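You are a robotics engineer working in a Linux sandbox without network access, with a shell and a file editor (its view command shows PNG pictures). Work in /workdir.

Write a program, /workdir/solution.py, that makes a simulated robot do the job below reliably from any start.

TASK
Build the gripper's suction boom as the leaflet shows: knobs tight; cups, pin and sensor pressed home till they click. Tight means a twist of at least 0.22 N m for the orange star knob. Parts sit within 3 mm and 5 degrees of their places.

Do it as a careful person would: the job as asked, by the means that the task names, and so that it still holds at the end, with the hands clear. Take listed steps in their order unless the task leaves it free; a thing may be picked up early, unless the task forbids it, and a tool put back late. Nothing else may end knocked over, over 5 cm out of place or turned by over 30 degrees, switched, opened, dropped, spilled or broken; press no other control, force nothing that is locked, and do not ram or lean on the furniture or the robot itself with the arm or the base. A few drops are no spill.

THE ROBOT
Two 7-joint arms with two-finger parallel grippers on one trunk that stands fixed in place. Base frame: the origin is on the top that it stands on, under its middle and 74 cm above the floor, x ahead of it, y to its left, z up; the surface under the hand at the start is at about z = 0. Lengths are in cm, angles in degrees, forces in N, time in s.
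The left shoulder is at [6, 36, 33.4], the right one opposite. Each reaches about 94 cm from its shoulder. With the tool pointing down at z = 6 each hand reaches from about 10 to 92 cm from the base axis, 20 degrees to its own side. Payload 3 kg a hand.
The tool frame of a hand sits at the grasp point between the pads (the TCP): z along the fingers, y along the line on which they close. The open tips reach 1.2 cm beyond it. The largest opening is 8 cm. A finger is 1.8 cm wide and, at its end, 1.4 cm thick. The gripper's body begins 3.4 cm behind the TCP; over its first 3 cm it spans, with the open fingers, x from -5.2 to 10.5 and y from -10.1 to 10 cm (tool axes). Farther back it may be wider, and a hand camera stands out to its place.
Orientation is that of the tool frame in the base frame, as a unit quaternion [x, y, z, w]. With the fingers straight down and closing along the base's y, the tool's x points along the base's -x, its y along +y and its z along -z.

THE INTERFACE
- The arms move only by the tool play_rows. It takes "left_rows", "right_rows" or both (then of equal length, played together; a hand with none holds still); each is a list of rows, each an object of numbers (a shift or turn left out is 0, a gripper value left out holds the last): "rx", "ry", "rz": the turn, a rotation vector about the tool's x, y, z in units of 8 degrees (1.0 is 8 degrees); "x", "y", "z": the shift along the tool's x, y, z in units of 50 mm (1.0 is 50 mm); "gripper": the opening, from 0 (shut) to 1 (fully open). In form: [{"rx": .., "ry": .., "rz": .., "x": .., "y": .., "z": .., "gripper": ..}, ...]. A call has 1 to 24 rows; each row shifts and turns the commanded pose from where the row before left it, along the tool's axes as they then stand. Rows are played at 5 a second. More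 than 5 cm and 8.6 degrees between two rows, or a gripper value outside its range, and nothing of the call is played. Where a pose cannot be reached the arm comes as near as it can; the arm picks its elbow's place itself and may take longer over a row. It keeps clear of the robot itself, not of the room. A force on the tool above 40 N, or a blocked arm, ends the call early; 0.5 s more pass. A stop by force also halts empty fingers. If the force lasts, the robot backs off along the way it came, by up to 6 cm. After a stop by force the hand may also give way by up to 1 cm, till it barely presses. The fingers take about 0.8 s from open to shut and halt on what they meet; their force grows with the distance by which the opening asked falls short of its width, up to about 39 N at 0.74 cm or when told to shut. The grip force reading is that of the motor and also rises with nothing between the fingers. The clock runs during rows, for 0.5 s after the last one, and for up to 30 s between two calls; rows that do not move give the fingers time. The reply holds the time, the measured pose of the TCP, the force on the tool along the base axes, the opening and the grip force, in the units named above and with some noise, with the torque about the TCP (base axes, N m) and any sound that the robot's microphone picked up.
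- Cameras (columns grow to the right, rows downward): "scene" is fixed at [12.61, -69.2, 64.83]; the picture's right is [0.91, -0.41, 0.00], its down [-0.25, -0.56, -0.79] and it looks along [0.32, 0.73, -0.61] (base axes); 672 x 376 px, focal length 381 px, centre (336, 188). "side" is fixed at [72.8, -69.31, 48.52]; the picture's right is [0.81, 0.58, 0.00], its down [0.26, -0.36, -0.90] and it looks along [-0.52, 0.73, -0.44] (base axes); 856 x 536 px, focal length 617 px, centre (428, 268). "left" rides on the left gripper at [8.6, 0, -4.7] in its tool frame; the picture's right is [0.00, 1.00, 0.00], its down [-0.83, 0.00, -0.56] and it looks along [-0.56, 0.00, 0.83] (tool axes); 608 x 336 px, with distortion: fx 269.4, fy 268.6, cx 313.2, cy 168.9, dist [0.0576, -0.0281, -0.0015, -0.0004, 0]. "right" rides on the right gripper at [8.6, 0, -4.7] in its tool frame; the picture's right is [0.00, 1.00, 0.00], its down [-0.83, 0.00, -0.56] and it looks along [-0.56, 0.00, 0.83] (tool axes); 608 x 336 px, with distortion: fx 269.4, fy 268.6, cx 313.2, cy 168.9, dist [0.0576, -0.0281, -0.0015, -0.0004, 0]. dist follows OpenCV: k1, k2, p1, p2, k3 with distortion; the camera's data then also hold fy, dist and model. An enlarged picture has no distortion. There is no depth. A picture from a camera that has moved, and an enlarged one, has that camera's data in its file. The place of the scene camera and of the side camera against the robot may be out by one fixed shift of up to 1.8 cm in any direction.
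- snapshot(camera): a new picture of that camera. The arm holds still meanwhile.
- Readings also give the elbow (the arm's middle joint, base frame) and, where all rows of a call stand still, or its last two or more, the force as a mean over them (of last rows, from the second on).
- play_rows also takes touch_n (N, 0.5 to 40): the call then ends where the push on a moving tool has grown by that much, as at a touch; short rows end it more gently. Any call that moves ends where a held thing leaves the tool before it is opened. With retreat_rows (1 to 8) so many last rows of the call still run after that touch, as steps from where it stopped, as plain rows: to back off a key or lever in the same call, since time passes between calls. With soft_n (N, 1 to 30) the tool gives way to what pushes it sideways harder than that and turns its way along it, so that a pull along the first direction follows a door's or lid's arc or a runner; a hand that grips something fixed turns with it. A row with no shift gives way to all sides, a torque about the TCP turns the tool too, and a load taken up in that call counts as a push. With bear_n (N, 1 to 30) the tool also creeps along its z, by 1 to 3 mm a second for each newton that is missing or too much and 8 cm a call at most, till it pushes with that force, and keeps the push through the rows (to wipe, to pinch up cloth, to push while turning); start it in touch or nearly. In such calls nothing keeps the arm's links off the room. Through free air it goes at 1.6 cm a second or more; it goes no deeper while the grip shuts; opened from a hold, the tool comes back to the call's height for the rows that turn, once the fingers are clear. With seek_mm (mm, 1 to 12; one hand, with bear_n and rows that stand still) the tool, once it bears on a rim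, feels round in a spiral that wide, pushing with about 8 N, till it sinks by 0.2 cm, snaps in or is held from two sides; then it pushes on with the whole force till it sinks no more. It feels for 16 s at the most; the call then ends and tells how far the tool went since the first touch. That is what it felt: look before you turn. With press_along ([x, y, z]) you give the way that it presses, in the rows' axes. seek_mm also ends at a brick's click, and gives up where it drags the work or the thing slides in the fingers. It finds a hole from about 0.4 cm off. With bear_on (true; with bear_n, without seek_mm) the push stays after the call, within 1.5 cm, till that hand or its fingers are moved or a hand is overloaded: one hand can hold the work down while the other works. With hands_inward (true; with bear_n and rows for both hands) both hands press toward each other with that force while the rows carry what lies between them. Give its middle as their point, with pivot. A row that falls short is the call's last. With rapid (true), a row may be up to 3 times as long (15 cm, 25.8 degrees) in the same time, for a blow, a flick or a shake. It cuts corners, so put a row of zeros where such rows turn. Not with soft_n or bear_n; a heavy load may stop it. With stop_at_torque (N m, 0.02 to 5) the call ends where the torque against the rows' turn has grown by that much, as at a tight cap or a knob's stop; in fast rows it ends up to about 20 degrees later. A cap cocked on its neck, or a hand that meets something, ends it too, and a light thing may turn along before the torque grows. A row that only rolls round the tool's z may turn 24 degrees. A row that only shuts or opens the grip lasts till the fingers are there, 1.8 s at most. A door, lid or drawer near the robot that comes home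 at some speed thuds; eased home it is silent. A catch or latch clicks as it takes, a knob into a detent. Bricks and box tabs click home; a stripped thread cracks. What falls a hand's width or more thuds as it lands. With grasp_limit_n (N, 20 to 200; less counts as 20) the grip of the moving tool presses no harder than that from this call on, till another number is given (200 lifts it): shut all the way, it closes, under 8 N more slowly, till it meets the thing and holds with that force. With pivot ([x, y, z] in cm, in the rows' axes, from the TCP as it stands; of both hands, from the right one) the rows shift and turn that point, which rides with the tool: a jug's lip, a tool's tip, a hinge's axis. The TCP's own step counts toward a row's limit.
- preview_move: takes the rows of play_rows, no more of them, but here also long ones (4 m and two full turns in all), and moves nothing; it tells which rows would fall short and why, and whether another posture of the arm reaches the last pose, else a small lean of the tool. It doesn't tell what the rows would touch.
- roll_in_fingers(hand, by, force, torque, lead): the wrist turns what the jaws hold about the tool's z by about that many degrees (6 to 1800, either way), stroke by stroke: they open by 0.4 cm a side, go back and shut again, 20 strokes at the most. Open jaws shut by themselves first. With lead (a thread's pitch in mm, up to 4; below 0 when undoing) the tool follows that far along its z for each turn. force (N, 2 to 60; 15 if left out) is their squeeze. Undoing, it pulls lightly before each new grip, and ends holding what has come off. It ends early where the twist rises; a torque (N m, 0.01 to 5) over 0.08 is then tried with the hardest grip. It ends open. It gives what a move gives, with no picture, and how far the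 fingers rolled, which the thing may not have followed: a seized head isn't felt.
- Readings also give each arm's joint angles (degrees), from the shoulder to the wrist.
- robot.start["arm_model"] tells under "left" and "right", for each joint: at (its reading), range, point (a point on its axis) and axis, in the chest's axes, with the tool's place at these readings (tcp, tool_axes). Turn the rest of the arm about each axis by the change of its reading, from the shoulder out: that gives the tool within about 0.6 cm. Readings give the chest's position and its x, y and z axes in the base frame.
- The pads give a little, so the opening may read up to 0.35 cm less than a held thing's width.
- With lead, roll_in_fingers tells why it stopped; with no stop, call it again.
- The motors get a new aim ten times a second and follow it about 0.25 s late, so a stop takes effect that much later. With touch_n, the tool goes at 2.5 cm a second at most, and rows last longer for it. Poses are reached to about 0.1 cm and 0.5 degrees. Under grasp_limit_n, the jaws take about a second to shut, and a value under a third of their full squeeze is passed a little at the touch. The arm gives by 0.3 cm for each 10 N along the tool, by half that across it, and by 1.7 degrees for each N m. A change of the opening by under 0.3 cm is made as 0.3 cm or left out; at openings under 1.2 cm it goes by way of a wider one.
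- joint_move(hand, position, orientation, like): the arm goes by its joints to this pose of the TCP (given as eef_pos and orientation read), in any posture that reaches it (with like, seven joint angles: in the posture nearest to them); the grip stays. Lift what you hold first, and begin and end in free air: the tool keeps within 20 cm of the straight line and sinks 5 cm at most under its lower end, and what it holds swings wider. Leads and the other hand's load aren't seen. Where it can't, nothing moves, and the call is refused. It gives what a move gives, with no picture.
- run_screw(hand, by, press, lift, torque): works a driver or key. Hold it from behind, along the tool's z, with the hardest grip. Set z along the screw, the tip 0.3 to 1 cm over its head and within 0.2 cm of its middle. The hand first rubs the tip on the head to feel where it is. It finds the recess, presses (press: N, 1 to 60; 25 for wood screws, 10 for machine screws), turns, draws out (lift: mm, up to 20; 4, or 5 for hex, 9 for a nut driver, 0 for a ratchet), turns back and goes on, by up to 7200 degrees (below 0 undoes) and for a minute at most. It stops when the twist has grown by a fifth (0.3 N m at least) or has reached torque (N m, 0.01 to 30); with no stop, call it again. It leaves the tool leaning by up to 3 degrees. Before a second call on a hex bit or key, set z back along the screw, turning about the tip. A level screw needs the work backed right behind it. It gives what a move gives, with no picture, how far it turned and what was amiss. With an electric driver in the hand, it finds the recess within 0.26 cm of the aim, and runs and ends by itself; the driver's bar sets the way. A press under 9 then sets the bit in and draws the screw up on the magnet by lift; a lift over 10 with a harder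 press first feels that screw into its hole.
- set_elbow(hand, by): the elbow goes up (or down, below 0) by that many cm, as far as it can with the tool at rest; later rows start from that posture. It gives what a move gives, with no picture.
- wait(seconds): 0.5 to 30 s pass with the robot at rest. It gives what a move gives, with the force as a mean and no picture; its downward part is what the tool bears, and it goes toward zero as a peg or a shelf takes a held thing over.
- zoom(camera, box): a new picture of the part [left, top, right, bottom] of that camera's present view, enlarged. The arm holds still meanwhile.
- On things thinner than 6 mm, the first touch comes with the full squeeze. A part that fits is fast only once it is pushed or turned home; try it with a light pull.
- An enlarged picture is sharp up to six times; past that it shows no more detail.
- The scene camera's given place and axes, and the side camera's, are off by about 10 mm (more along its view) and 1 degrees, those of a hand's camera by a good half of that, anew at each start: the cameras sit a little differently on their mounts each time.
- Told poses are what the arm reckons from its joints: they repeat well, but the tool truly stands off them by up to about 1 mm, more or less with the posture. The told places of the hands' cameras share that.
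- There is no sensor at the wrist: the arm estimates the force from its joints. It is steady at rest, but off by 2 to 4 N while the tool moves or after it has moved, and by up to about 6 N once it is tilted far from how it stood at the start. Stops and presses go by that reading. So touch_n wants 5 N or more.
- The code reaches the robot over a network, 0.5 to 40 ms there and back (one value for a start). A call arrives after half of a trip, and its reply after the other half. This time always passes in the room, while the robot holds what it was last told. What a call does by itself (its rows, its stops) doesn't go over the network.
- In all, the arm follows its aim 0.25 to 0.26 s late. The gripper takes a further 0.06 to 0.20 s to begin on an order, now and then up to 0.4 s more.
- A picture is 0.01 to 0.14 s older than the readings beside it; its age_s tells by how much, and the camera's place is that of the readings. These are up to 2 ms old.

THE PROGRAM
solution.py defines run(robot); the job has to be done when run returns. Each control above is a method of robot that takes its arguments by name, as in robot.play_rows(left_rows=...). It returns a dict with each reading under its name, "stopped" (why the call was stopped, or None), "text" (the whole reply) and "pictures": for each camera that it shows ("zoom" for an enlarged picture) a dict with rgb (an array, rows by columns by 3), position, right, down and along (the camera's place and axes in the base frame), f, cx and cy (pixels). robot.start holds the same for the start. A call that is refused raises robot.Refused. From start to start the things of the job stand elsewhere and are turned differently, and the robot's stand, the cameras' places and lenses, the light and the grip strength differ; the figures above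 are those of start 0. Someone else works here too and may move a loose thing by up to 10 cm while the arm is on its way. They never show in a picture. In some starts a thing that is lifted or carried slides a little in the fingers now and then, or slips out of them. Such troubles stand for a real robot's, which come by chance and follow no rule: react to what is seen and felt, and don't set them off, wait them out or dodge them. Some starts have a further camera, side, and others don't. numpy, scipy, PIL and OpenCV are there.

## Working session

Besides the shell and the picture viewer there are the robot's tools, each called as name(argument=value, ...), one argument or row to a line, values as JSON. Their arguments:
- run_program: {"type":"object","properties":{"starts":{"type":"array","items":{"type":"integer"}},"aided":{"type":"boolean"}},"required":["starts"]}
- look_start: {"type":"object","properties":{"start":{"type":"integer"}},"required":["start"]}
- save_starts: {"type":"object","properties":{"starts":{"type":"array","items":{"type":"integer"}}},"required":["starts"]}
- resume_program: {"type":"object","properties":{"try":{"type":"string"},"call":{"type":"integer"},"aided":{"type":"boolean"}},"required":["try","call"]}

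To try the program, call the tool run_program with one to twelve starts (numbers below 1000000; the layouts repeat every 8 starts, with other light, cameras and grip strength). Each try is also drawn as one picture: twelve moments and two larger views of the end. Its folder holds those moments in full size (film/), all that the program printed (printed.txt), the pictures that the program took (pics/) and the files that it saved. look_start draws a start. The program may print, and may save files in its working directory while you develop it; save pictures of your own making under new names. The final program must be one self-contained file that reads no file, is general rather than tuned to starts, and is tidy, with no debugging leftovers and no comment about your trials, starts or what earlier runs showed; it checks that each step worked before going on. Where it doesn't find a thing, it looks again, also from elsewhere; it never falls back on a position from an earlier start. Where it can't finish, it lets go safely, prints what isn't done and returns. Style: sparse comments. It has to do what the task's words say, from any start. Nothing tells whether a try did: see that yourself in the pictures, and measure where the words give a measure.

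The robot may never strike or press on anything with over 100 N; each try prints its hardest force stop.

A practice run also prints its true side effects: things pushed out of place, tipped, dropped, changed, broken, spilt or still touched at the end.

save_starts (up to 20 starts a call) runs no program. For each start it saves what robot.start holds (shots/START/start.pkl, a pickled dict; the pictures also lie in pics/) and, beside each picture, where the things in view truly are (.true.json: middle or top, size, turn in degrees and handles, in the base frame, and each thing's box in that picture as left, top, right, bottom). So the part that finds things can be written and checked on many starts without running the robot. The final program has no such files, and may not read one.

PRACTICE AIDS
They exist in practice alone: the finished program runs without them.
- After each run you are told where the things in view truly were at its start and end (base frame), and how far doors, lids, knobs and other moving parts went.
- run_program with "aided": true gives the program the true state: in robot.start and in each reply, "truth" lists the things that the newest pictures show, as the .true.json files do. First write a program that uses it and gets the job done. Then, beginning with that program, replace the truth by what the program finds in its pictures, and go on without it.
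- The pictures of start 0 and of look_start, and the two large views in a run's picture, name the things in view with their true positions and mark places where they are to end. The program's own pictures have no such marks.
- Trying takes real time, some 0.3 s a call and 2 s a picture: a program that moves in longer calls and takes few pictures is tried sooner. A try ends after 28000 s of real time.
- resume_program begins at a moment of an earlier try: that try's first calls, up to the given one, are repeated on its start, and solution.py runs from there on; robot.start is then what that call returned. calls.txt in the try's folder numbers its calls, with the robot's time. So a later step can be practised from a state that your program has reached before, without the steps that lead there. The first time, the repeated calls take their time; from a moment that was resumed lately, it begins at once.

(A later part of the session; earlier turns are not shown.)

```bash
cd /workdir && wc -l dev/p*.py dev/dbg.py && cat dev/p1_geom.py
```

```text
  302 dev/p1_geom.py
  284 dev/p2_vision.py
  179 dev/p3_motion.py
  254 dev/p4_world.py
  269 dev/p5_plan.py
  516 dev/p6_job.py
   72 dev/dbg.py
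 1876 total
"""Builds the suction boom: arms and block on the studs, then knobs, springs, cups, sensor and pin.

Lengths are in cm and angles in degrees. Poses are 4 x 4 matrices in the base frame.
"""
import heapq
import math
from collections import Counter, namedtuple
from functools import cached_property, lru_cache
from itertools import islice, product

import cv2
import numpy as np
from scipy.optimize import least_squares
from scipy.spatial import ConvexHull
from scipy.spatial.transform import Rotation


class Trouble(Exception):
    """A step did not work out."""


# ---------------------------------------------------------------- poses

def frame(x=0.0, y=0.0, z=0.0, yaw=0.0, pitch=0.0):
    a, b = math.radians(yaw), math.radians(pitch)
    ca, sa, cb, sb = math.cos(a), math.sin(a), math.cos(b), math.sin(b)
    return np.array([[ca * cb, -sa, ca * sb, x], [sa * cb, ca, sa * sb, y], [-sb, 0, cb, z], [0, 0, 0, 1.0]])


def pose_of(position, axes):
    pose = np.eye(4)
    pose[:3, :3], pose[:3, 3] = axes, position
    return pose


def twist(delta):
    """The pose of a shift and a rotation vector."""
    return pose_of(delta[:3], Rotation.from_rotvec(delta[3:], degrees=True).as_matrix())


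def inverse(pose):
    return pose_of(-pose[:3, :3].T @ pose[:3, 3], pose[:3, :3].T)


def carried(pose, points):
    return np.asarray(points, float) @ pose[:3, :3].T + pose[:3, 3]


def shifted(pose, x=0.0, y=0.0, z=0.0):
    return frame(x, y, z) @ pose


def turn_between(a, b):
    return Rotation.from_matrix(a[:3, :3].T @ b[:3, :3]).as_rotvec(degrees=True)


def gap(a, b):
    return float(np.linalg.norm(a[:3, 3] - b[:3, 3]))


def lean(pose):
    """Angle between the pose's z axis and the vertical line."""
    return math.degrees(math.acos(min(1.0, abs(pose[2, 2]))))


def wrap(angle):
    return (angle + 180) % 360 - 180


DOWN = frame(pitch=180)


# ---------------------------------------------------------------- shapes

# An upright prism with half sides hu and hv, grown by a radius that runs from r0 to r1.
Piece = namedtuple('Piece', 'u v z0 z1 hu hv r0 r1 lobes colour')


def box(u0, u1, v0, v1, z0, z1, colour=None):
    return Piece((u0 + u1) / 2, (v0 + v1) / 2, z0, z1, (u1 - u0) / 2, (v1 - v0) / 2, 0, 0, 0, colour)


def rod(r0, r1, z0, z1, colour=None, u=0, v=0, lobes=0):
    return Piece(u, v, z0, z1, 0, 0, r0, r1, lobes, colour)


def hole(radius, z, u=0, v=0):
    return rod(radius, radius, z, z, None, u, v)


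def saddle(u0, u1, colour):
    return (box(u0, u1, -1.8, 1.8, 1.8, 3.0, colour), box(-2.8, -2.1, -1.8, 1.8, 0, 1.8, colour),
            box(2.1, 2.8, -1.8, 1.8, 0, 1.8, colour), hole(0.52, 3.0))


PITCH = 2.75
HOLES = [k * PITCH for k in range(-8, 9) if k % 4 != 2]
STUDS = [6 * PITCH, 2 * PITCH, -2 * PITCH, -6 * PITCH]
SHAPES = {
    'boom': (box(-2, 2, -23.5, 23.5, 3, 7, 'grey'), box(-2, 2, 23.5, 24.3, 3, 7, 'orange'),
             box(-3.4, 3.4, -24.5, -23.5, 1.6, 8.4, 'black'),
             *(box(-3, 3, v - 1.6, v + 1.6, 0, 5.3, 'blue') for v in (-21, 21)),
             *(box(-5, 5, v - 1.3, v + 1.3, 0, 0.8, 'blue') for v in (-21, 21)),
             *(rod(0.4, 0.4, 7, 9, v=v) for v in STUDS), *(hole(0.35, 7, v=v) for v in HOLES)),
    'leaflet': (box(0, 0.4, -21, 21, 0, 30, 'grey'),),
    'rack': (box(-5, 5, -1.6, 1.6, 0, 1.6, 'grey'), box(-1.1, 1.1, -3.8, 3.8, 0, 0.4, 'grey')),
    'strip': (box(-1.5, 1.5, -5, 5, 0, 0.8),),
    'arm': (*saddle(-2.8, 6.55, 'black'), rod(0.6, 0.6, 3, 6.25, u=5), rod(0.38, 0.28, 6.25, 7.25, 'yellow', u=5),
            box(6.55, 7.33, -0.45, 0.45, 2.0, 2.8)),
    'block': (*saddle(-6.4, 6.4, 'red'), hole(0.6, 3.0, u=-5), hole(0.75, 3.0, u=5),
              box(-3.45, -2.35, -1.15, 1.15, 3.0, 3.0, 'grey'), box(2.35, 3.45, -1.4, 1.4, 3.0, 3.0, 'grey')),
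    'knob': (rod(0.89, 0.89, 0.06, 1.18, 'orange'), rod(1.56, 1.56, 1.18, 2.35, 'orange', lobes=0.14), hole(0.4, 0.06)),
    'spring': (rod(1.0, 1.0, 0.04, 3.26, 'yellow'), hole(0.65, 0.04), hole(0.65, 3.26)),
    'cup': (rod(1.11, 1.11, 0.05, 1.5, 'steel'), rod(1.1, 2.08, 1.5, 2.1, 'blue'), rod(2.08, 2.08, 2.1, 2.31, 'blue'),
            rod(2.08, 1.42, 2.31, 2.75, 'blue'), rod(1.42, 1.42, 2.75, 2.94, 'blue'), rod(1.42, 2.5, 2.94, 4.06, 'blue')),
    'pin': (rod(0.5, 0.5, 0, 1.1), rod(1.0, 1.0, 1.1, 1.58), rod(0.7, 0.7, 1.58, 8.8), rod(0.7, 0.3, 8.8, 10.1)),
    # The flanks of the lying pin mirror the table, so it looks thinner than it is.
    'lying pin': (rod(0.42, 0.42, 0, 1.1, 'steel'), rod(0.95, 0.95, 1.1, 1.58, 'steel'), rod(0.54, 0.54, 1.58, 8.6, 'steel'),
                  rod(0.54, 0.1, 8.6, 10.1, 'steel')),
    'sensor': (rod(0.63, 0.63, 0, 1.1), rod(1.08, 1.08, 1.1, 1.64), rod(0.9, 0.9, 1.64, 7.03, 'steel'),
               rod(0.85, 0.85, 7.03, 8.0, 'orange')),
    'base': (rod(10, 9, 0, 6), rod(8, 8, 6, 20), rod(8, 13, 20, 26), rod(13, 13, 26, 42)),
    'pole': (rod(6, 6, 0, 70),),
    'fence': (box(-40, 45, 0, 0.1, 0, 90),),
}


FINGER = (box(-0.9, 0.9, 0, 1.4, -1.0, 1.2), box(-1.0, 1.0, 0.8, 2.1, -1.9, -1.0), box(-1.05, 1.05, 1.0, 2.6, -3.4, -1.9))
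BODY = (box(-1.6, 1.6, -10.2, 10.2, -5, -3.4), box(-2.1, 2.1, -10.4, 10.4, -7.5, -5),
        box(-3.2, 3.2, -10.4, 10.4, -10.5, -7.5), box(-5.9, -3.6, -1.6, 1.6, -9, -4.5),
        box(7, 11.2, -2.2, 2.2, -8.6, -4.5), box(9, 10.7, -2.2, 2.2, -4.5, -3.5),
        box(2, 7.3, -1, 1, -10, -6.5), rod(5.5, 5.5, -26, -10.5))
WRIST_HOUSING = (rod(7, 11, -6, -2), rod(11, 11, -2, 5))


def radius_at(piece, z, u, v):
    share = np.clip((z - piece.z0) / max(piece.z1 - piece.z0, 1e-6), 0, 1)
    radius = piece.r0 + (piece.r1 - piece.r0) * share
    return radius + piece.lobes * np.cos(6 * np.arctan2(v, u)) if piece.lobes else radius


def outside(a, b):
    return np.hypot(np.maximum(a, 0), np.maximum(b, 0)) + np.minimum(np.maximum(a, b), 0)


def piece_distance(piece, points):
    u, v, z = points[..., 0] - piece.u, points[..., 1] - piece.v, points[..., 2]
    flat = outside(np.abs(u) - piece.hu, np.abs(v) - piece.hv) - radius_at(piece, z, u, v)
    return outside(flat, np.maximum(piece.z0 - z, z - piece.z1))


def rim(piece, z, spacing):
    """Points round the piece at height z, and the outline's direction at each."""
    if piece.hu:
        corners = np.array([[1, 1], [-1, 1], [-1, -1], [1, -1], [1, 1]]) * (piece.hu, piece.hv)
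        flat, along = [], []
        for a, b in zip(corners, corners[1:]):
            count = math.ceil(np.linalg.norm(b - a) / spacing)
            flat.append(a + np.outer(np.arange(count) + 0.5, b - a) / count)
            along.append(np.tile(b - a, (count, 1)))
        flat, along = np.vstack(flat), np.vstack(along)
    else:
        angles = np.linspace(0, 2 * np.pi, max(8, math.ceil(7 * max(piece.r0, piece.r1) / spacing)), endpoint=False)
        flat = np.c_[np.cos(angles), np.sin(angles)]
        flat = flat * np.reshape(radius_at(piece, z, *flat.T), (-1, 1))
        along = np.roll(flat, -1, 0) - np.roll(flat, 1, 0)
    level = np.zeros(len(flat))
    return np.c_[flat + (piece.u, piece.v), level + z], np.c_[along, level]


@lru_cache(None)
def skin(piece, spacing):
    """Points all over the piece's surface."""
    reach = max(piece.r0, piece.r1)
    us, vs, zs = (np.linspace(-half, half, math.ceil(2 * half / spacing) + 1)
                  for half in (piece.hu + reach, piece.hv + reach, (piece.z1 - piece.z0) / 2))
    face = np.stack(np.meshgrid(us + piece.u, vs + piece.v, (piece.z0, piece.z1)), -1).reshape(-1, 3)
    walls = [rim(piece, z + (piece.z0 + piece.z1) / 2, spacing)[0] for z in zs]
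    return np.vstack([face[piece_distance(piece, face) < 1e-6], *walls])


@lru_cache(None)
def surface(pieces, spacing):
    return np.vstack([skin(piece, spacing) for piece in pieces])


@lru_cache(None)
def bounds(pieces):
    points = surface(pieces, 1.0)
    return points.min(0) - 0.1, points.max(0) + 0.1


def solid_distance(pieces, points):
    return np.min([piece_distance(piece, points) for piece in pieces if piece.z1 > piece.z0], 0)


class Thing:
    def __init__(self, kind, pose, pieces=None, marks=None):
        self.kind, self.pose, self.marks = kind, pose, marks
        self.pieces = pieces or SHAPES[kind]

    def at(self, pose):
        return Thing(self.kind, pose, self.pieces, self.marks)

    def moved(self, motion):
        return self.at(motion @ self.pose)

    def points(self, spacing=0.6):
        return carried(self.pose, surface(self.pieces, spacing))

    def middle(self):
        return carried(self.pose, surface(self.pieces, 0.6).mean(0))


# How a part can come to lie: its turn about u and about v, and how many turns of the wrist would stand it up again.
RESTS = {'arm': ((0, 0, 0), (90, 0, 1), (-90, 0, 1)), 'block': ((0, 0, 0), (90, 0, 1), (-90, 0, 1), (180, 0, 2)),
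         'knob': ((0, 0, 0), (58, 0, 1), (90, 0, 1), (180, 0, 2)), 'spring': ((0, 0, 0), (0, 90, 1)),
         'cup': ((0, 0, 0), (0, 66, 1), (0, 180, 2)), 'pin': ((0, 92.5, 1),), 'sensor': ((0, 92.1, 1),)}


def grounded(thing):
    """The thing shifted so that it lies on the table with its middle over the origin."""
    return thing.at(shifted(thing.pose, *-thing.middle()[:2], -thing.points(0.3)[:, 2].min()))


@lru_cache(None)
def rests(kind):
    return [grounded(Thing(kind, twist((0, 0, 0, u, v, 0)), SHAPES.get('lying ' + kind))) for u, v, _ in RESTS[kind]]


def upright(thing):
    return thing.pose[2, 2] > 0.999


def heading_of(thing):
    """The direction in which a part points: that of its axis where it lies, else that of its u."""
    x, y = thing.pose[:2, 2 if lean(thing.pose) > 20 else 0]
    return math.degrees(math.atan2(y, x))


def fingers(tool, opening):
    return [Thing('finger', tool @ frame(yaw=yaw) @ frame(0, opening / 2), FINGER) for yaw in (0, 180)]


def distance(things, points, cap=3.0):
    """Signed distance from each point to the nearest of the things, up to cap."""
    flat = points.reshape(-1, 3)
    result = np.full(len(flat), cap)
    for thing in things:
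        low, high = bounds(thing.pieces)
        local = carried(inverse(thing.pose), flat)
        near = np.flatnonzero(((local > low - cap) & (local < high + cap)).all(1))
        if len(near):
            result[near] = np.minimum(result[near], solid_distance(thing.pieces, local[near]))
    return result.reshape(points.shape[:-1])


def extent(things):
    return max(np.ptp(bounds(thing.pieces), axis=0).max() for thing in things)


FAR = 2.5


@lru_cache(None)
def field(pieces):
    """A grid of distances round the pieces: its corner, step and values, and the corners of the pieces' hull."""
    low, high = bounds(pieces)
    step = float(np.prod(high - low + 2 * FAR) / 1.5e6) ** (1 / 3)
    axes = [np.arange(a - FAR, b + FAR + step, step, dtype=np.float32) for a, b in zip(low, high)]
    values = np.minimum(solid_distance(pieces, np.stack(np.meshgrid(*axes, indexing='ij'), -1)), FAR)
    points = surface(pieces, 1.5)
    return low - FAR, step, values, points[ConvexHull(points).vertices]


class Obstacles:
    """Points on the things that a hand and its load have to keep clear of."""

    def __init__(self, things):
        self.things = things
        cloud = np.vstack([thing.points(0.5 if extent([thing]) < 25 or thing.kind == 'boom' else 1.2) for thing in things])
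        self.cloud = np.ascontiguousarray(cloud[np.argsort(cloud[:, 1])].T, np.float32)

    def spare(self, pieces, poses, table=True):
        """The least distance between the pieces at any of the poses and the things or the table."""
        corner, step, values, hull = field(pieces)
        poses = np.asarray(poses, np.float32)
        hull = (hull @ poses[:, :3, :3].transpose(0, 2, 1) + poses[:, None, :3, 3]).reshape(-1, 3)
        low, high = hull.min(0) - FAR, hull.max(0) + FAR
        near = self.cloud[:, slice(*np.searchsorted(self.cloud[1], (low[1], high[1])))]
        near = near[:, (near[0] > low[0]) & (near[0] < high[0]) & (near[2] > low[2]) & (near[2] < high[2])]
        local = poses[:, :3, :3].transpose(0, 2, 1) @ (near - poses[:, :3, 3:])
        cells = ((local - np.float32(corner[:, None])) / np.float32(step) + 0.5).astype(np.int32)
        cells = np.ravel_multi_index(cells.transpose(1, 0, 2), values.shape, mode='clip')
        return float(values.take(cells).min(initial=min(FAR, low[2] + FAR) if table else FAR))

    def room(self, poses, opening):
        """The least distance that the hand has to spare at these poses, less a margin."""
        poses = np.asarray(poses)
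        tips = np.vstack([poses @ finger.pose for finger in fingers(np.eye(4), opening)])
        least = self.spare(FINGER, tips) - 0.15
        return least if least < 0 else min(least, self.spare(BODY, poses) - 0.45)
```

```bash
cd /workdir && cat dev/p3_motion.py
```

```text
# ---------------------------------------------------------------- one arm

FULL_OPENING = 8.0
CAMERA_TILT = 34.0
WRIST, WRIST_OFFSET = 20.7, 8.8
SHOULDER_BULGE = (0, -4, 0)


def axes_of(data):
    u, _, v = np.linalg.svd(np.c_[data['right'], data['down'], data['along']])
    return u @ v


def between(a, b, step, swing=8.0):
    """Poses on the straight way from a to b, without a."""
    turn = turn_between(a, b)
    count = max(1, math.ceil(gap(a, b) / step - 1e-6), math.ceil(np.linalg.norm(turn) / swing - 1e-6))
    return [pose_of(a[:3, 3] + share * (b[:3, 3] - a[:3, 3]), (a @ twist(np.r_[0, 0, 0, share * turn]))[:3, :3])
            for share in np.arange(1, count + 1) / count]


def through(poses, step, swing=8.0):
    return [pose for a, b in zip(poses, poses[1:]) for pose in between(a, b, step, swing)]


class Hand:
    def __init__(self, robot, side):
        self.robot, self.side = robot, side
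        self.outward = 1 if side == 'left' else -1
        self.reply = robot.start
        shoulders = {name: np.add(robot.start['chest position'], robot.start['arm_model'][name]['point'][0])
                     for name in ('left', 'right')}
        self.shoulder = shoulders.pop(side).tolist()
        self.neighbour = (shoulders.popitem()[1] + SHOULDER_BULGE).tolist()
        self.lens = robot.start['pictures'][side]
        self.told_mount = inverse(self.pose) @ pose_of(self.lens['position'], axes_of(self.lens))
        self.mount = self.told_mount
        self.aim = self.pose
        self.load = self.origin = self.look = self.held_width = None
        self.sounds = []

    def reading(self, name):
        return self.reply[f'{self.side}_{name}']

    @property
    def pose(self):
        return pose_of(self.reading('eef_pos'), Rotation.from_quat(self.reading('orientation')).as_matrix())

    @property
    def opening(self):
        return self.reading('opening')

    def rows(self, poses):
        """Rows to the poses, in the steps of 0.01 cm and 0.01 degrees that the robot takes, and the pose where they end."""
        rows, end = [], self.aim
        for pose in poses:
            step = np.r_[carried(inverse(end), pose[:3, 3]), turn_between(end, pose)].round(2)
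            rows.append(dict(zip(('x', 'y', 'z', 'rx', 'ry', 'rz'), (step / (5, 5, 5, 8, 8, 8)).tolist())))
            end = end @ twist(step)
        return rows, end

    def play(self, poses, opening=None, rest=1, **options):
        """Plays the poses as rows and tells whether they ran to their end."""
        poses = [*poses, *[poses[-1]] * rest]
        for first in range(0, len(poses), 24):
            rows, end = self.rows(poses[first:first + 24])
            if opening is not None and first == 0:
                rows[0]['gripper'] = min(1.0, opening / FULL_OPENING)
            self.reply = self.robot.play_rows(**{self.side + '_rows': rows}, **options)
            self.sounds += self.reply.get('heard', '').replace(',', ' ').split()
            pose = self.pose
            if self.reply['stopped'] or 'out of reach' in self.reply['text']:
                self.aim = pose
                return False
            self.aim = end
        return True

    def go(self, poses, step=3.0, **options):
        """Moves through free air, and corrects the reckoning of the commanded pose by the measured one."""
        if not self.play(through([self.aim, *poses], step), **options):
            raise Trouble(f"the {self.side} hand was stopped: {self.reply['stopped'] or 'out of reach'}")
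        error = np.r_[carried(inverse(self.aim), self.pose[:3, 3]), turn_between(self.aim, self.pose)]
        self.aim = self.aim @ twist(0.3 * error)

    def feel(self, pose, step, force=6.0):
        """Moves toward the pose and tells whether the hand met something."""
        return not self.play(between(self.aim, pose, step), rest=0, touch_n=force)

    def grip(self, opening, **options):
        self.play([self.aim], opening, rest=2, **options)

    def raise_elbow(self, slack=10):
        """Brings the elbow back over the arm when it has swung out sideways."""
        ahead = (carried(self.pose, (0, 0, -WRIST)) - self.shoulder)[:2]
        x, y, _ = np.subtract(self.reading('elbow'), self.shoulder)
        if abs(x * ahead[1] - y * ahead[0]) > slack * np.linalg.norm(ahead):
            self.reply = self.robot.set_elbow(hand=self.side, by=25)

    def reaches(self, poses):
        picks = np.unique(np.linspace(0, len(poses) - 1, 24).round().astype(int))
        try:
            reply = self.robot.preview_move(**{self.side + '_rows': self.rows([poses[k] for k in picks])[0]})
        except self.robot.Refused:
            return False
        return 'fall short' not in reply['text']

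    def bearing(self, pose):
        """The pose's heading from the shoulder, and the tool's roll against that heading."""
        (xx, yx, _, x), (xy, yy, _, y) = pose[:2].tolist()
        heading = math.degrees(math.atan2(y - self.shoulder[1], x - self.shoulder[0]))
        middle = -45 * self.outward
        return heading, middle + wrap(math.degrees(math.atan2(-xy - yx, yy - xx)) - heading - middle)

    def polar(self, pose):
        """Radius, heading and height about the shoulder, and the tool's roll and lean against that heading."""
        heading, roll = self.bearing(pose)
        up = frame(yaw=-heading)[:3, :3] @ -pose[:3, 2]
        swing = np.array([-up[1], up[0]]) * math.degrees(math.acos(np.clip(up[2], -1, 1))) / (math.hypot(*up[:2]) + 1e-12)
        return np.array([math.dist(pose[:2, 3], self.shoulder[:2]), heading, pose[2, 3], roll, *swing])

    def from_polar(self, radius, heading, z, roll=0.0, swing_x=0.0, swing_y=0.0):
        return frame(*self.shoulder[:2], z, heading) @ twist([radius, 0, 0, swing_x, swing_y, 0]) @ frame(yaw=roll) @ DOWN

    def arc(self, a, b):
        """Poses from a to b that keep off the shoulder and inside the range of the last joint."""
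        start, end = self.polar(a), self.polar(b)
        change = np.abs(end - start)
        count = math.ceil(max(gap(a, b) / 5, (change[1] + change[3] + change[4:].sum()) / 15, 1))
        return [self.from_polar(*(start + (end - start) * k / count)) for k in range(1, count)] + [b]

    def wrist(self, pose):
        (dx, x), (dy, y), (dz, z) = pose[:3, 2:].tolist()
        heading = math.atan2(y - self.shoulder[1], x - self.shoulder[0])
        cos, sin = math.cos(heading), math.sin(heading)
        outward = dx * cos + dy * sin
        offset = WRIST_OFFSET / (math.hypot(dz, outward) + 1e-9)
        return x - WRIST * dx + offset * dz * cos, y - WRIST * dy + offset * dz * sin, z - WRIST * dz - offset * outward

    def room(self, around, poses, opening):
        """The least distance that the hand and its wrist have to spare at these poses."""
        least = around.room(poses, opening)
        leaning = [frame(*self.wrist(pose)) for pose in poses if lean(pose) > 20] if least > 0 else []
        return min(least, around.spare(WRIST_HOUSING, leaning) - 0.5) if leaning else least

    def strain(self, pose):
        """How awkward the pose is for the arm; infinite where it is out of the question."""
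        heading, roll = self.bearing(pose)
        wrist = self.wrist(pose)
        span = math.dist(wrist, self.shoulder)
        roll = abs(roll + 45 * self.outward)
        apart = math.dist(wrist, self.neighbour)
        if not 16.5 < span < 71 or roll > 160 or abs(heading) > 110 or apart < 18.5:
            return math.inf
        return (max(0, 23 - span) * 0.6 + max(0, span - 58) * 0.15 + max(0, roll - 115) * 0.06 + roll * 0.002
                + max(0, -heading * self.outward - 70) * 0.1 + max(0, 23 - apart) * 0.8 + max(0, 15 - wrist[2]) * 0.5)

    def picture(self, things=None, border=1.0):
        """A picture of the things, enlarged, or of the whole view."""
        size = np.array(self.lens['rgb'].shape[1::-1], float)
        middle, half = size / 2, size / 2
        if things:
            local = carried(inverse(self.pose @ self.mount), np.vstack([thing.points(1.0) for thing in things]))
            depth = np.maximum(local[:, 2:], 3.0)
            pixels = local[:, :2] / depth * self.lens['f'] + (self.lens['cx'], self.lens['cy'])
            pad = border * self.lens['f'] / np.median(depth)
            low, high = np.clip([pixels.min(0) - pad, pixels.max(0) + pad], 0, size)
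            half = size / 2 * np.clip(((high - low) / size).max(), 0.2, 1)
            middle = np.clip((low + high) / 2, half, size - half)
        reply = self.robot.zoom(camera=self.side, box=np.r_[middle - half, middle + half].round().astype(int).tolist())
        data = reply['pictures']['zoom']
        tool = pose_of(self.reading('eef_pos'), axes_of(data) @ self.told_mount[:3, :3].T)
        return Picture(data, self, tool, self.opening)

    def viewing(self, point, span, yaw, tilt=-CAMERA_TILT):
        """The tool pose from which the camera looks at the point."""
        pose = frame(yaw=yaw, pitch=-tilt) @ DOWN
        return shifted(pose, *(np.asarray(point) - carried(pose @ self.mount, (0, 0, span))))
```

```bash
cd /workdir && cat dev/p4_world.py
```

```text
# ---------------------------------------------------------------- what is where

COLOURS = {'block': 'red', 'cup': 'blue', 'knob': 'orange', 'spring': 'yellow', 'arm': 'black', 'sensor': 'steel', 'pin': 'steel'}
COUNTS = {'arm': 3, 'block': 1, 'knob': 4, 'spring': 3, 'cup': 3, 'sensor': 1, 'pin': 1}
SYMMETRY = {'arm': 360, 'block': 360, 'knob': 60}
LONG = ('arm', 'block', 'sensor', 'pin')
NEAREST_FENCE, FENCE_FROM_BOOM = 55, 64


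def on_table(shift, turn):
    return shift, shift, 0, 0, 0, turn


def move(things, motion):
    for thing in things:
        thing.pose = motion @ thing.pose


def best_views(pictures, thing, count=3):
    """The pictures that show most of the thing, those from straight above first."""
    def worth(picture):
        eye = picture.camera[:3, 3] - thing.middle()
        return picture.shows(thing.points(2.5), []).mean() * (eye[2] / np.linalg.norm(eye)) ** 2

    return sorted(pictures, key=worth, reverse=True)[:count] if len(pictures) > count else pictures


def best_fit(guesses, pictures, others, spread, finalists=2):
    """Fits each group of things in guesses, and gives the group that matches best with its fit."""
    pictures = best_views(pictures, guesses[0][0])

    def run(groups, **effort):
        results = [(group, fit(group, pictures, others, spread, **effort)) for group in groups]
        for group, result in results:
            move(group, result.motion)
        return sorted(results, key=lambda item: -item[1].edge - 0.4 * item[1].colour)

    if len(guesses) > finalists:
        guesses = [group for group, _ in run(guesses, rounds=5, tries=120)[:finalists]]
    return run(guesses)[0]


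def convincing(kind, result, strictness=1.0):
    least = {'pin': 0.11, 'sensor': 0.15, 'arm': 0.15, 'spring': 0.17}.get(kind, 0.22)
    return result.edge > least * strictness and result.colour > 0.45 and result.length > 2


def yaw_spread(thing, turn):
    return turn if thing.kind in SYMMETRY or lean(thing.pose) > 3 else 0


def both_ways(things):
    middle = frame(*things[0].middle())
    return [things, [thing.at(middle @ frame(yaw=180) @ inverse(middle) @ thing.pose) for thing in things]]


def variants(thing):
    """The thing, and the turns of it that look much the same."""
    symmetry = SYMMETRY.get(thing.kind) if upright(thing) else None
    if symmetry == 360:
        return both_ways([thing.at(thing.pose)])
    return [[thing.at(thing.pose @ frame(yaw=yaw))] for yaw in ((0, symmetry / 2) if symmetry else (0,))]


def calibrate(hand, pictures, boom):
    """Finds how the hand's camera truly sits, and the boom's pose, from the holes in the boom's top; tells how many fit."""
    holes = np.array([(0, v, 7.0) for v in HOLES])
    spots = [dark_spots(p, 0.7 * p.f / (p.camera[2, 3] - 7) * abs(p.camera[2, 2])) for p in pictures]
    start, mount = boom.pose, hand.told_mount
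    slack = np.array([1, 1, 1.5, 1, 1, 1, 5, 5, 5])

    def place(x):
        hand.mount, boom.pose = mount @ twist(x[:6]), start @ frame(x[6], x[7], 0, x[8])

    def misses(x, pairs):
        place(x)
        errors = [(p.project(carried(boom.pose, holes[k])) - at).ravel() * (p.camera[2, 3] - 7) / p.f
                  for p, (k, at) in zip(pictures, pairs)]
        return np.concatenate([*errors, 0.05 * x / slack])

    def settle(x):
        for tolerance in (1.2, 0.6, 0.25):
            place(x)
            pairs = []
            for picture, found in zip(pictures, spots):
                apart = np.linalg.norm(picture.on_level(found, 7)[:, None] - carried(boom.pose, holes), axis=2)
                near = apart.min(1) < tolerance
                pairs.append((apart.argmin(1)[near], found[near]))
            x = least_squares(misses, x, args=(pairs,), loss='soft_l1', f_scale=0.04).x
        matched = (np.hypot(*misses(x, pairs)[:-9].reshape(-1, 2).T) < 0.08).sum()
        return matched - ((x / slack) ** 2).sum(), x

    starts = [np.insert(np.zeros(7), k, shift) for k in (0, 6) for shift in product((0, -1.1, 1.1), repeat=2)]
    matched, x = max(map(settle, starts), key=lambda result: result[0])
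    place(x)
    return matched


class World:
    def __init__(self, hands):
        self.fixed = [Thing('base', frame(*hand.shoulder[:2])) for hand in hands] + [Thing('pole', frame())]
        self.fence = Thing('fence', frame(30, max(NEAREST_FENCE, hands[0].pose[1, 3] + 14)))
        self.loose, self.fitted, self.homes = [], [], []
        self.boom = self.leaflet = self.rack = None

    def things(self, *left_out):
        return [thing for thing in self.fixed + self.fitted + self.loose if thing not in left_out]

    def around(self, *left_out):
        return Obstacles([*self.things(*left_out), self.fence])

    def find_boom(self, pictures):
        def capped(boom):
            """How well the ends' colours bear out this way round."""
            return sum(sample(picture.colour(colour), picture.project(points)[None]).mean() for picture in pictures
                       for colour, points in Template(picture, [boom], self.fixed).colours if colour in ('orange', 'black'))

        for _, pose in sightings(Thing('boom', frame()), 'grey', pictures, self.fixed, range(-90, 90, 2), 0.35)[:3]:
            found = [best_fit([group], pictures, self.fixed, on_table(1.2, 1.5)) for group in both_ways([Thing('boom', pose)])]
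            (boom,), result = max(found, key=lambda item: capped(*item[0]))
            log('boom', xyy(boom.pose), result[1:], [capped(*f[0]) for f in found])
            if result.edge > 0.12 and result.colour > 0.55:
                self.boom = boom
                self.fixed.append(boom)
                self.fence.pose = frame(30, boom.pose[1, 3] + FENCE_FROM_BOOM)
                return

    def find_leaflet(self, pictures):
        sheet = np.mgrid[0:1, -19:20:38 / 7, 1.5:29:3].reshape(3, -1).T
        border = np.array([*((0, v, z) for v in (-23, 23) for z in range(1, 30, 3)), *((-2, v, -1) for v in range(-20, 21, 2))])
        poses = np.array([frame(x, y, 0.3, yaw, 30) for x, y, yaw in product(range(35, 71), range(-40, 51, 3), range(-40, 41, 4))])
        greys = [np.where(picture.silhouette([*picture.fingers, *self.fixed], 1), np.nan, picture.colour('grey')) for picture in pictures]

        def share(points):
            points = points @ poses[:, :3, :3].transpose(0, 2, 1) + poses[:, None, :3, 3]
            values = np.hstack([sample(grey, picture.project(points), np.nan) for picture, grey in zip(pictures, greys)])
            return np.nansum(values, 1) / (np.isfinite(values).sum(1) + 20)

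        scores, guesses = share(sheet) - share(border), []
        for pose in poses[np.argsort(-scores)[:100]]:
            if len(guesses) < 4 and all(gap(pose, other.pose) > 3 for other, in guesses):
                guesses.append([Thing('leaflet', pose)])
        if scores.max() > 0.4:
            (leaflet,), result = best_fit(guesses, pictures, self.fixed, on_table(1.2, 3))
            log('leaflet', xyy(leaflet.pose), result[1:], scores.max())
            if result.edge > 0.25 and result.colour > 0.55:
                self.leaflet = leaflet
                self.fixed.append(leaflet)

    def find_rack(self, pictures):
        for _, pose in sightings(Thing('sensor', frame(z=0.5)), 'orange', pictures, self.things(), [0], 0.1)[:3]:
            guesses = []
            for yaw in range(0, 360, 45):
                rack = shifted(pose, z=-0.5) @ frame(yaw=yaw) @ frame(-3)
                guesses.append([Thing('sensor', pose), Thing('pin', rack @ frame(-3, 0, 0.5)), Thing('rack', rack)])
            (sensor, pin, rack), result = best_fit(guesses, pictures, self.things(), on_table(0.8, 15))
            log('rack', xyy(rack.pose), result[1:])
            if result.edge > 0.12 and result.colour > 0.55:
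                self.rack = rack
                self.fixed.append(rack)
                self.loose += [sensor, pin]
                self.homes += [thing.at(shifted(home.pose)) for thing in (sensor, pin) for home in (sensor, pin)]
                return

    def in_bounds(self, thing):
        u, v, _ = carried(inverse(self.boom.pose), thing.middle())
        return abs(u) < 48 and abs(v) < 66

    def count(self, kind):
        return sum(thing.kind == kind for thing in self.loose + self.fitted)

    def forget_gone(self, picture):
        """Drops the loose things that are not where the picture should show them."""
        for thing in list(self.loose):
            template = Template(picture, [thing], self.things(thing))
            whole = sum(map(len, paint(thing.pieces, template.grain).values()))
            if template.count > 0.5 * whole and template.match(np.eye(4)[None], 1)[1][0] < 0.4:
                log('GONE', thing.kind, xyy(thing.pose))
                self.loose.remove(thing)

    def find_standing(self, pictures, kinds):
        """Finds the parts that stand upright on the table or on their strip."""
        for kind in [kind for kind in kinds if kind not in ('sensor', 'pin')]:
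            symmetry = SYMMETRY.get(kind, 0)
            rest = Thing(kind, frame(z=0.8 * (kind == 'cup')))
            yaws = range(0, 360, 10) if symmetry == 360 else [0]
            for score, pose in sightings(rest, COLOURS[kind], pictures, self.things(), yaws, 0.25)[:10]:
                guess = Thing(kind, pose)
                if distance(self.things(), guess.middle()) < 0.3 or not self.in_bounds(guess):
                    continue
                guesses = variants(guess)
                (thing,), result = best_fit(guesses, pictures, self.things(), on_table(0.9, 12 * bool(symmetry)))
                sound = distance(self.things(), thing.points()).min() > -0.7
                log(kind, xyy(thing.pose), round(score, 2), np.round(result[1:], 2), sound)
                if result.edge > 0.25 and result.colour > 0.45 and sound:
                    self.loose.append(thing)


    def is_new(self, thing):
        return self.in_bounds(thing) and all(math.dist(thing.middle(), other.middle()) > 1.6
                                             for other in self.loose + self.fitted if other.kind == thing.kind)

    def leads(self, kind, pictures, places):
        """Where the pictures suggest that a missing part is, on the table, on the boom or at one of the places; best first."""
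        colour = COLOURS[kind]
        alike = {'steel', 'grey', 'black'} if colour in ('steel', 'black') else {colour}
        high = [Thing('', thing.pose, pieces) for thing in self.things()
                if (pieces := tuple(piece for piece in thing.pieces
                                    if piece.colour in alike or thing.pose[2, 3] + piece.z1 > 8.4))]
        patches = []
        for level, known in ((0, self.things()), (7, high)):
            for rest in rests(kind):
                yaws = range(0, 360, 12) if kind in LONG or lean(rest.pose) > 3 else [0]
                patches += [(score - level / 70, rest.at(pose))
                            for score, pose in sightings(rest.moved(frame(z=level)), colour, pictures, known, yaws, 0.12)[:12]
                            if not level or distance([self.boom, *self.fitted], rest.at(pose).middle(), 4.0) < 3]
        guesses = []
        for _, guess in sorted(patches, key=lambda patch: -patch[0]):
            rivals = sum(math.dist(guess.middle(), other.middle()) < 3 for other in guesses)
            if rivals < len(RESTS[kind]) and self.is_new(guess):
                guesses.append(guess)
        guesses = guesses[:12] + [place.at(place.pose) for place in self.homes + places if place.kind == kind and self.is_new(place)]
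        results = []
        for guess in guesses:
            result = fit([guess], best_views(pictures, guess), self.things(), on_table(0.5, yaw_spread(guess, 10)), rounds=6, tries=150)
            if convincing(kind, result, 0.5) and self.is_new(guess.moved(result.motion)):
                results.append((result.edge + 0.4 * result.colour * bool(paint(guess.pieces, 1.0)), guess.moved(result.motion)))
        log('LEADS', kind, [(round(s, 2), g.middle().round(1).tolist(), round(lean(g.pose))) for s, g in sorted(results, key=lambda r: -r[0])[:6]])
        return [guess for _, guess in sorted(results, key=lambda result: -result[0])]

    def recognise(self, lead, pictures):
        """The part as close pictures show it near the lead, however it lies, and the fit."""
        kind, others = lead.kind, self.things(lead)
        x, y, z = lead.middle()
        heights = np.arange(z + 0.4, 0, -0.2).round(1)
        under = distance(others, np.c_[heights * 0 + x, heights * 0 + y, heights]) < 0
        guesses = [lead.moved(frame(z=lift)) for lift in ((0, 0.7) if upright(lead) and z > 5 else (0,))]
        for level, rest in product({0, heights[under].max(initial=0)}, rests(kind)):
            turns = (0, 180) if kind in LONG else range(0, 360, 45) if lean(rest.pose) > 3 else (0, 30)[:1 + (kind == 'knob')]
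            x0, y0 = lead.pose[:2, 0 if kind in SYMMETRY else 2]
            yaw = math.degrees(math.atan2(y0, x0))
            guesses += [rest.moved(frame(x, y, level, yaw + turn)) for turn in turns]
        spread = on_table(0.6, 8 if kind in LONG else 18)
        (found,), result = best_fit([[guess] for guess in guesses], pictures, others, spread, 4)
        if kind != 'pin' and not convincing(kind, result, 1.4):
            tipped = [[found.moved(frame(*found.middle()) @ twist(np.r_[0, 0, 0.3, turn]) @ frame(*-found.middle()))]
                      for turn in np.vstack([np.eye(3), -np.eye(3)]) * 18]
            (askew,), free = best_fit(tipped, pictures, others, (0.4, 0.4, 0.4, 14, 14, 14))
            log('ASKEW', xyy(askew.pose), np.round(free[1:], 2))
            if free.edge > 1.5 * result.edge and askew.points()[:, 2].min() > -0.2:
                found, result = askew, free
        log('RECOGNISE', kind, found.middle(), xyy(found.pose)[3:], np.round(result[1:], 2))
        return found, result
```

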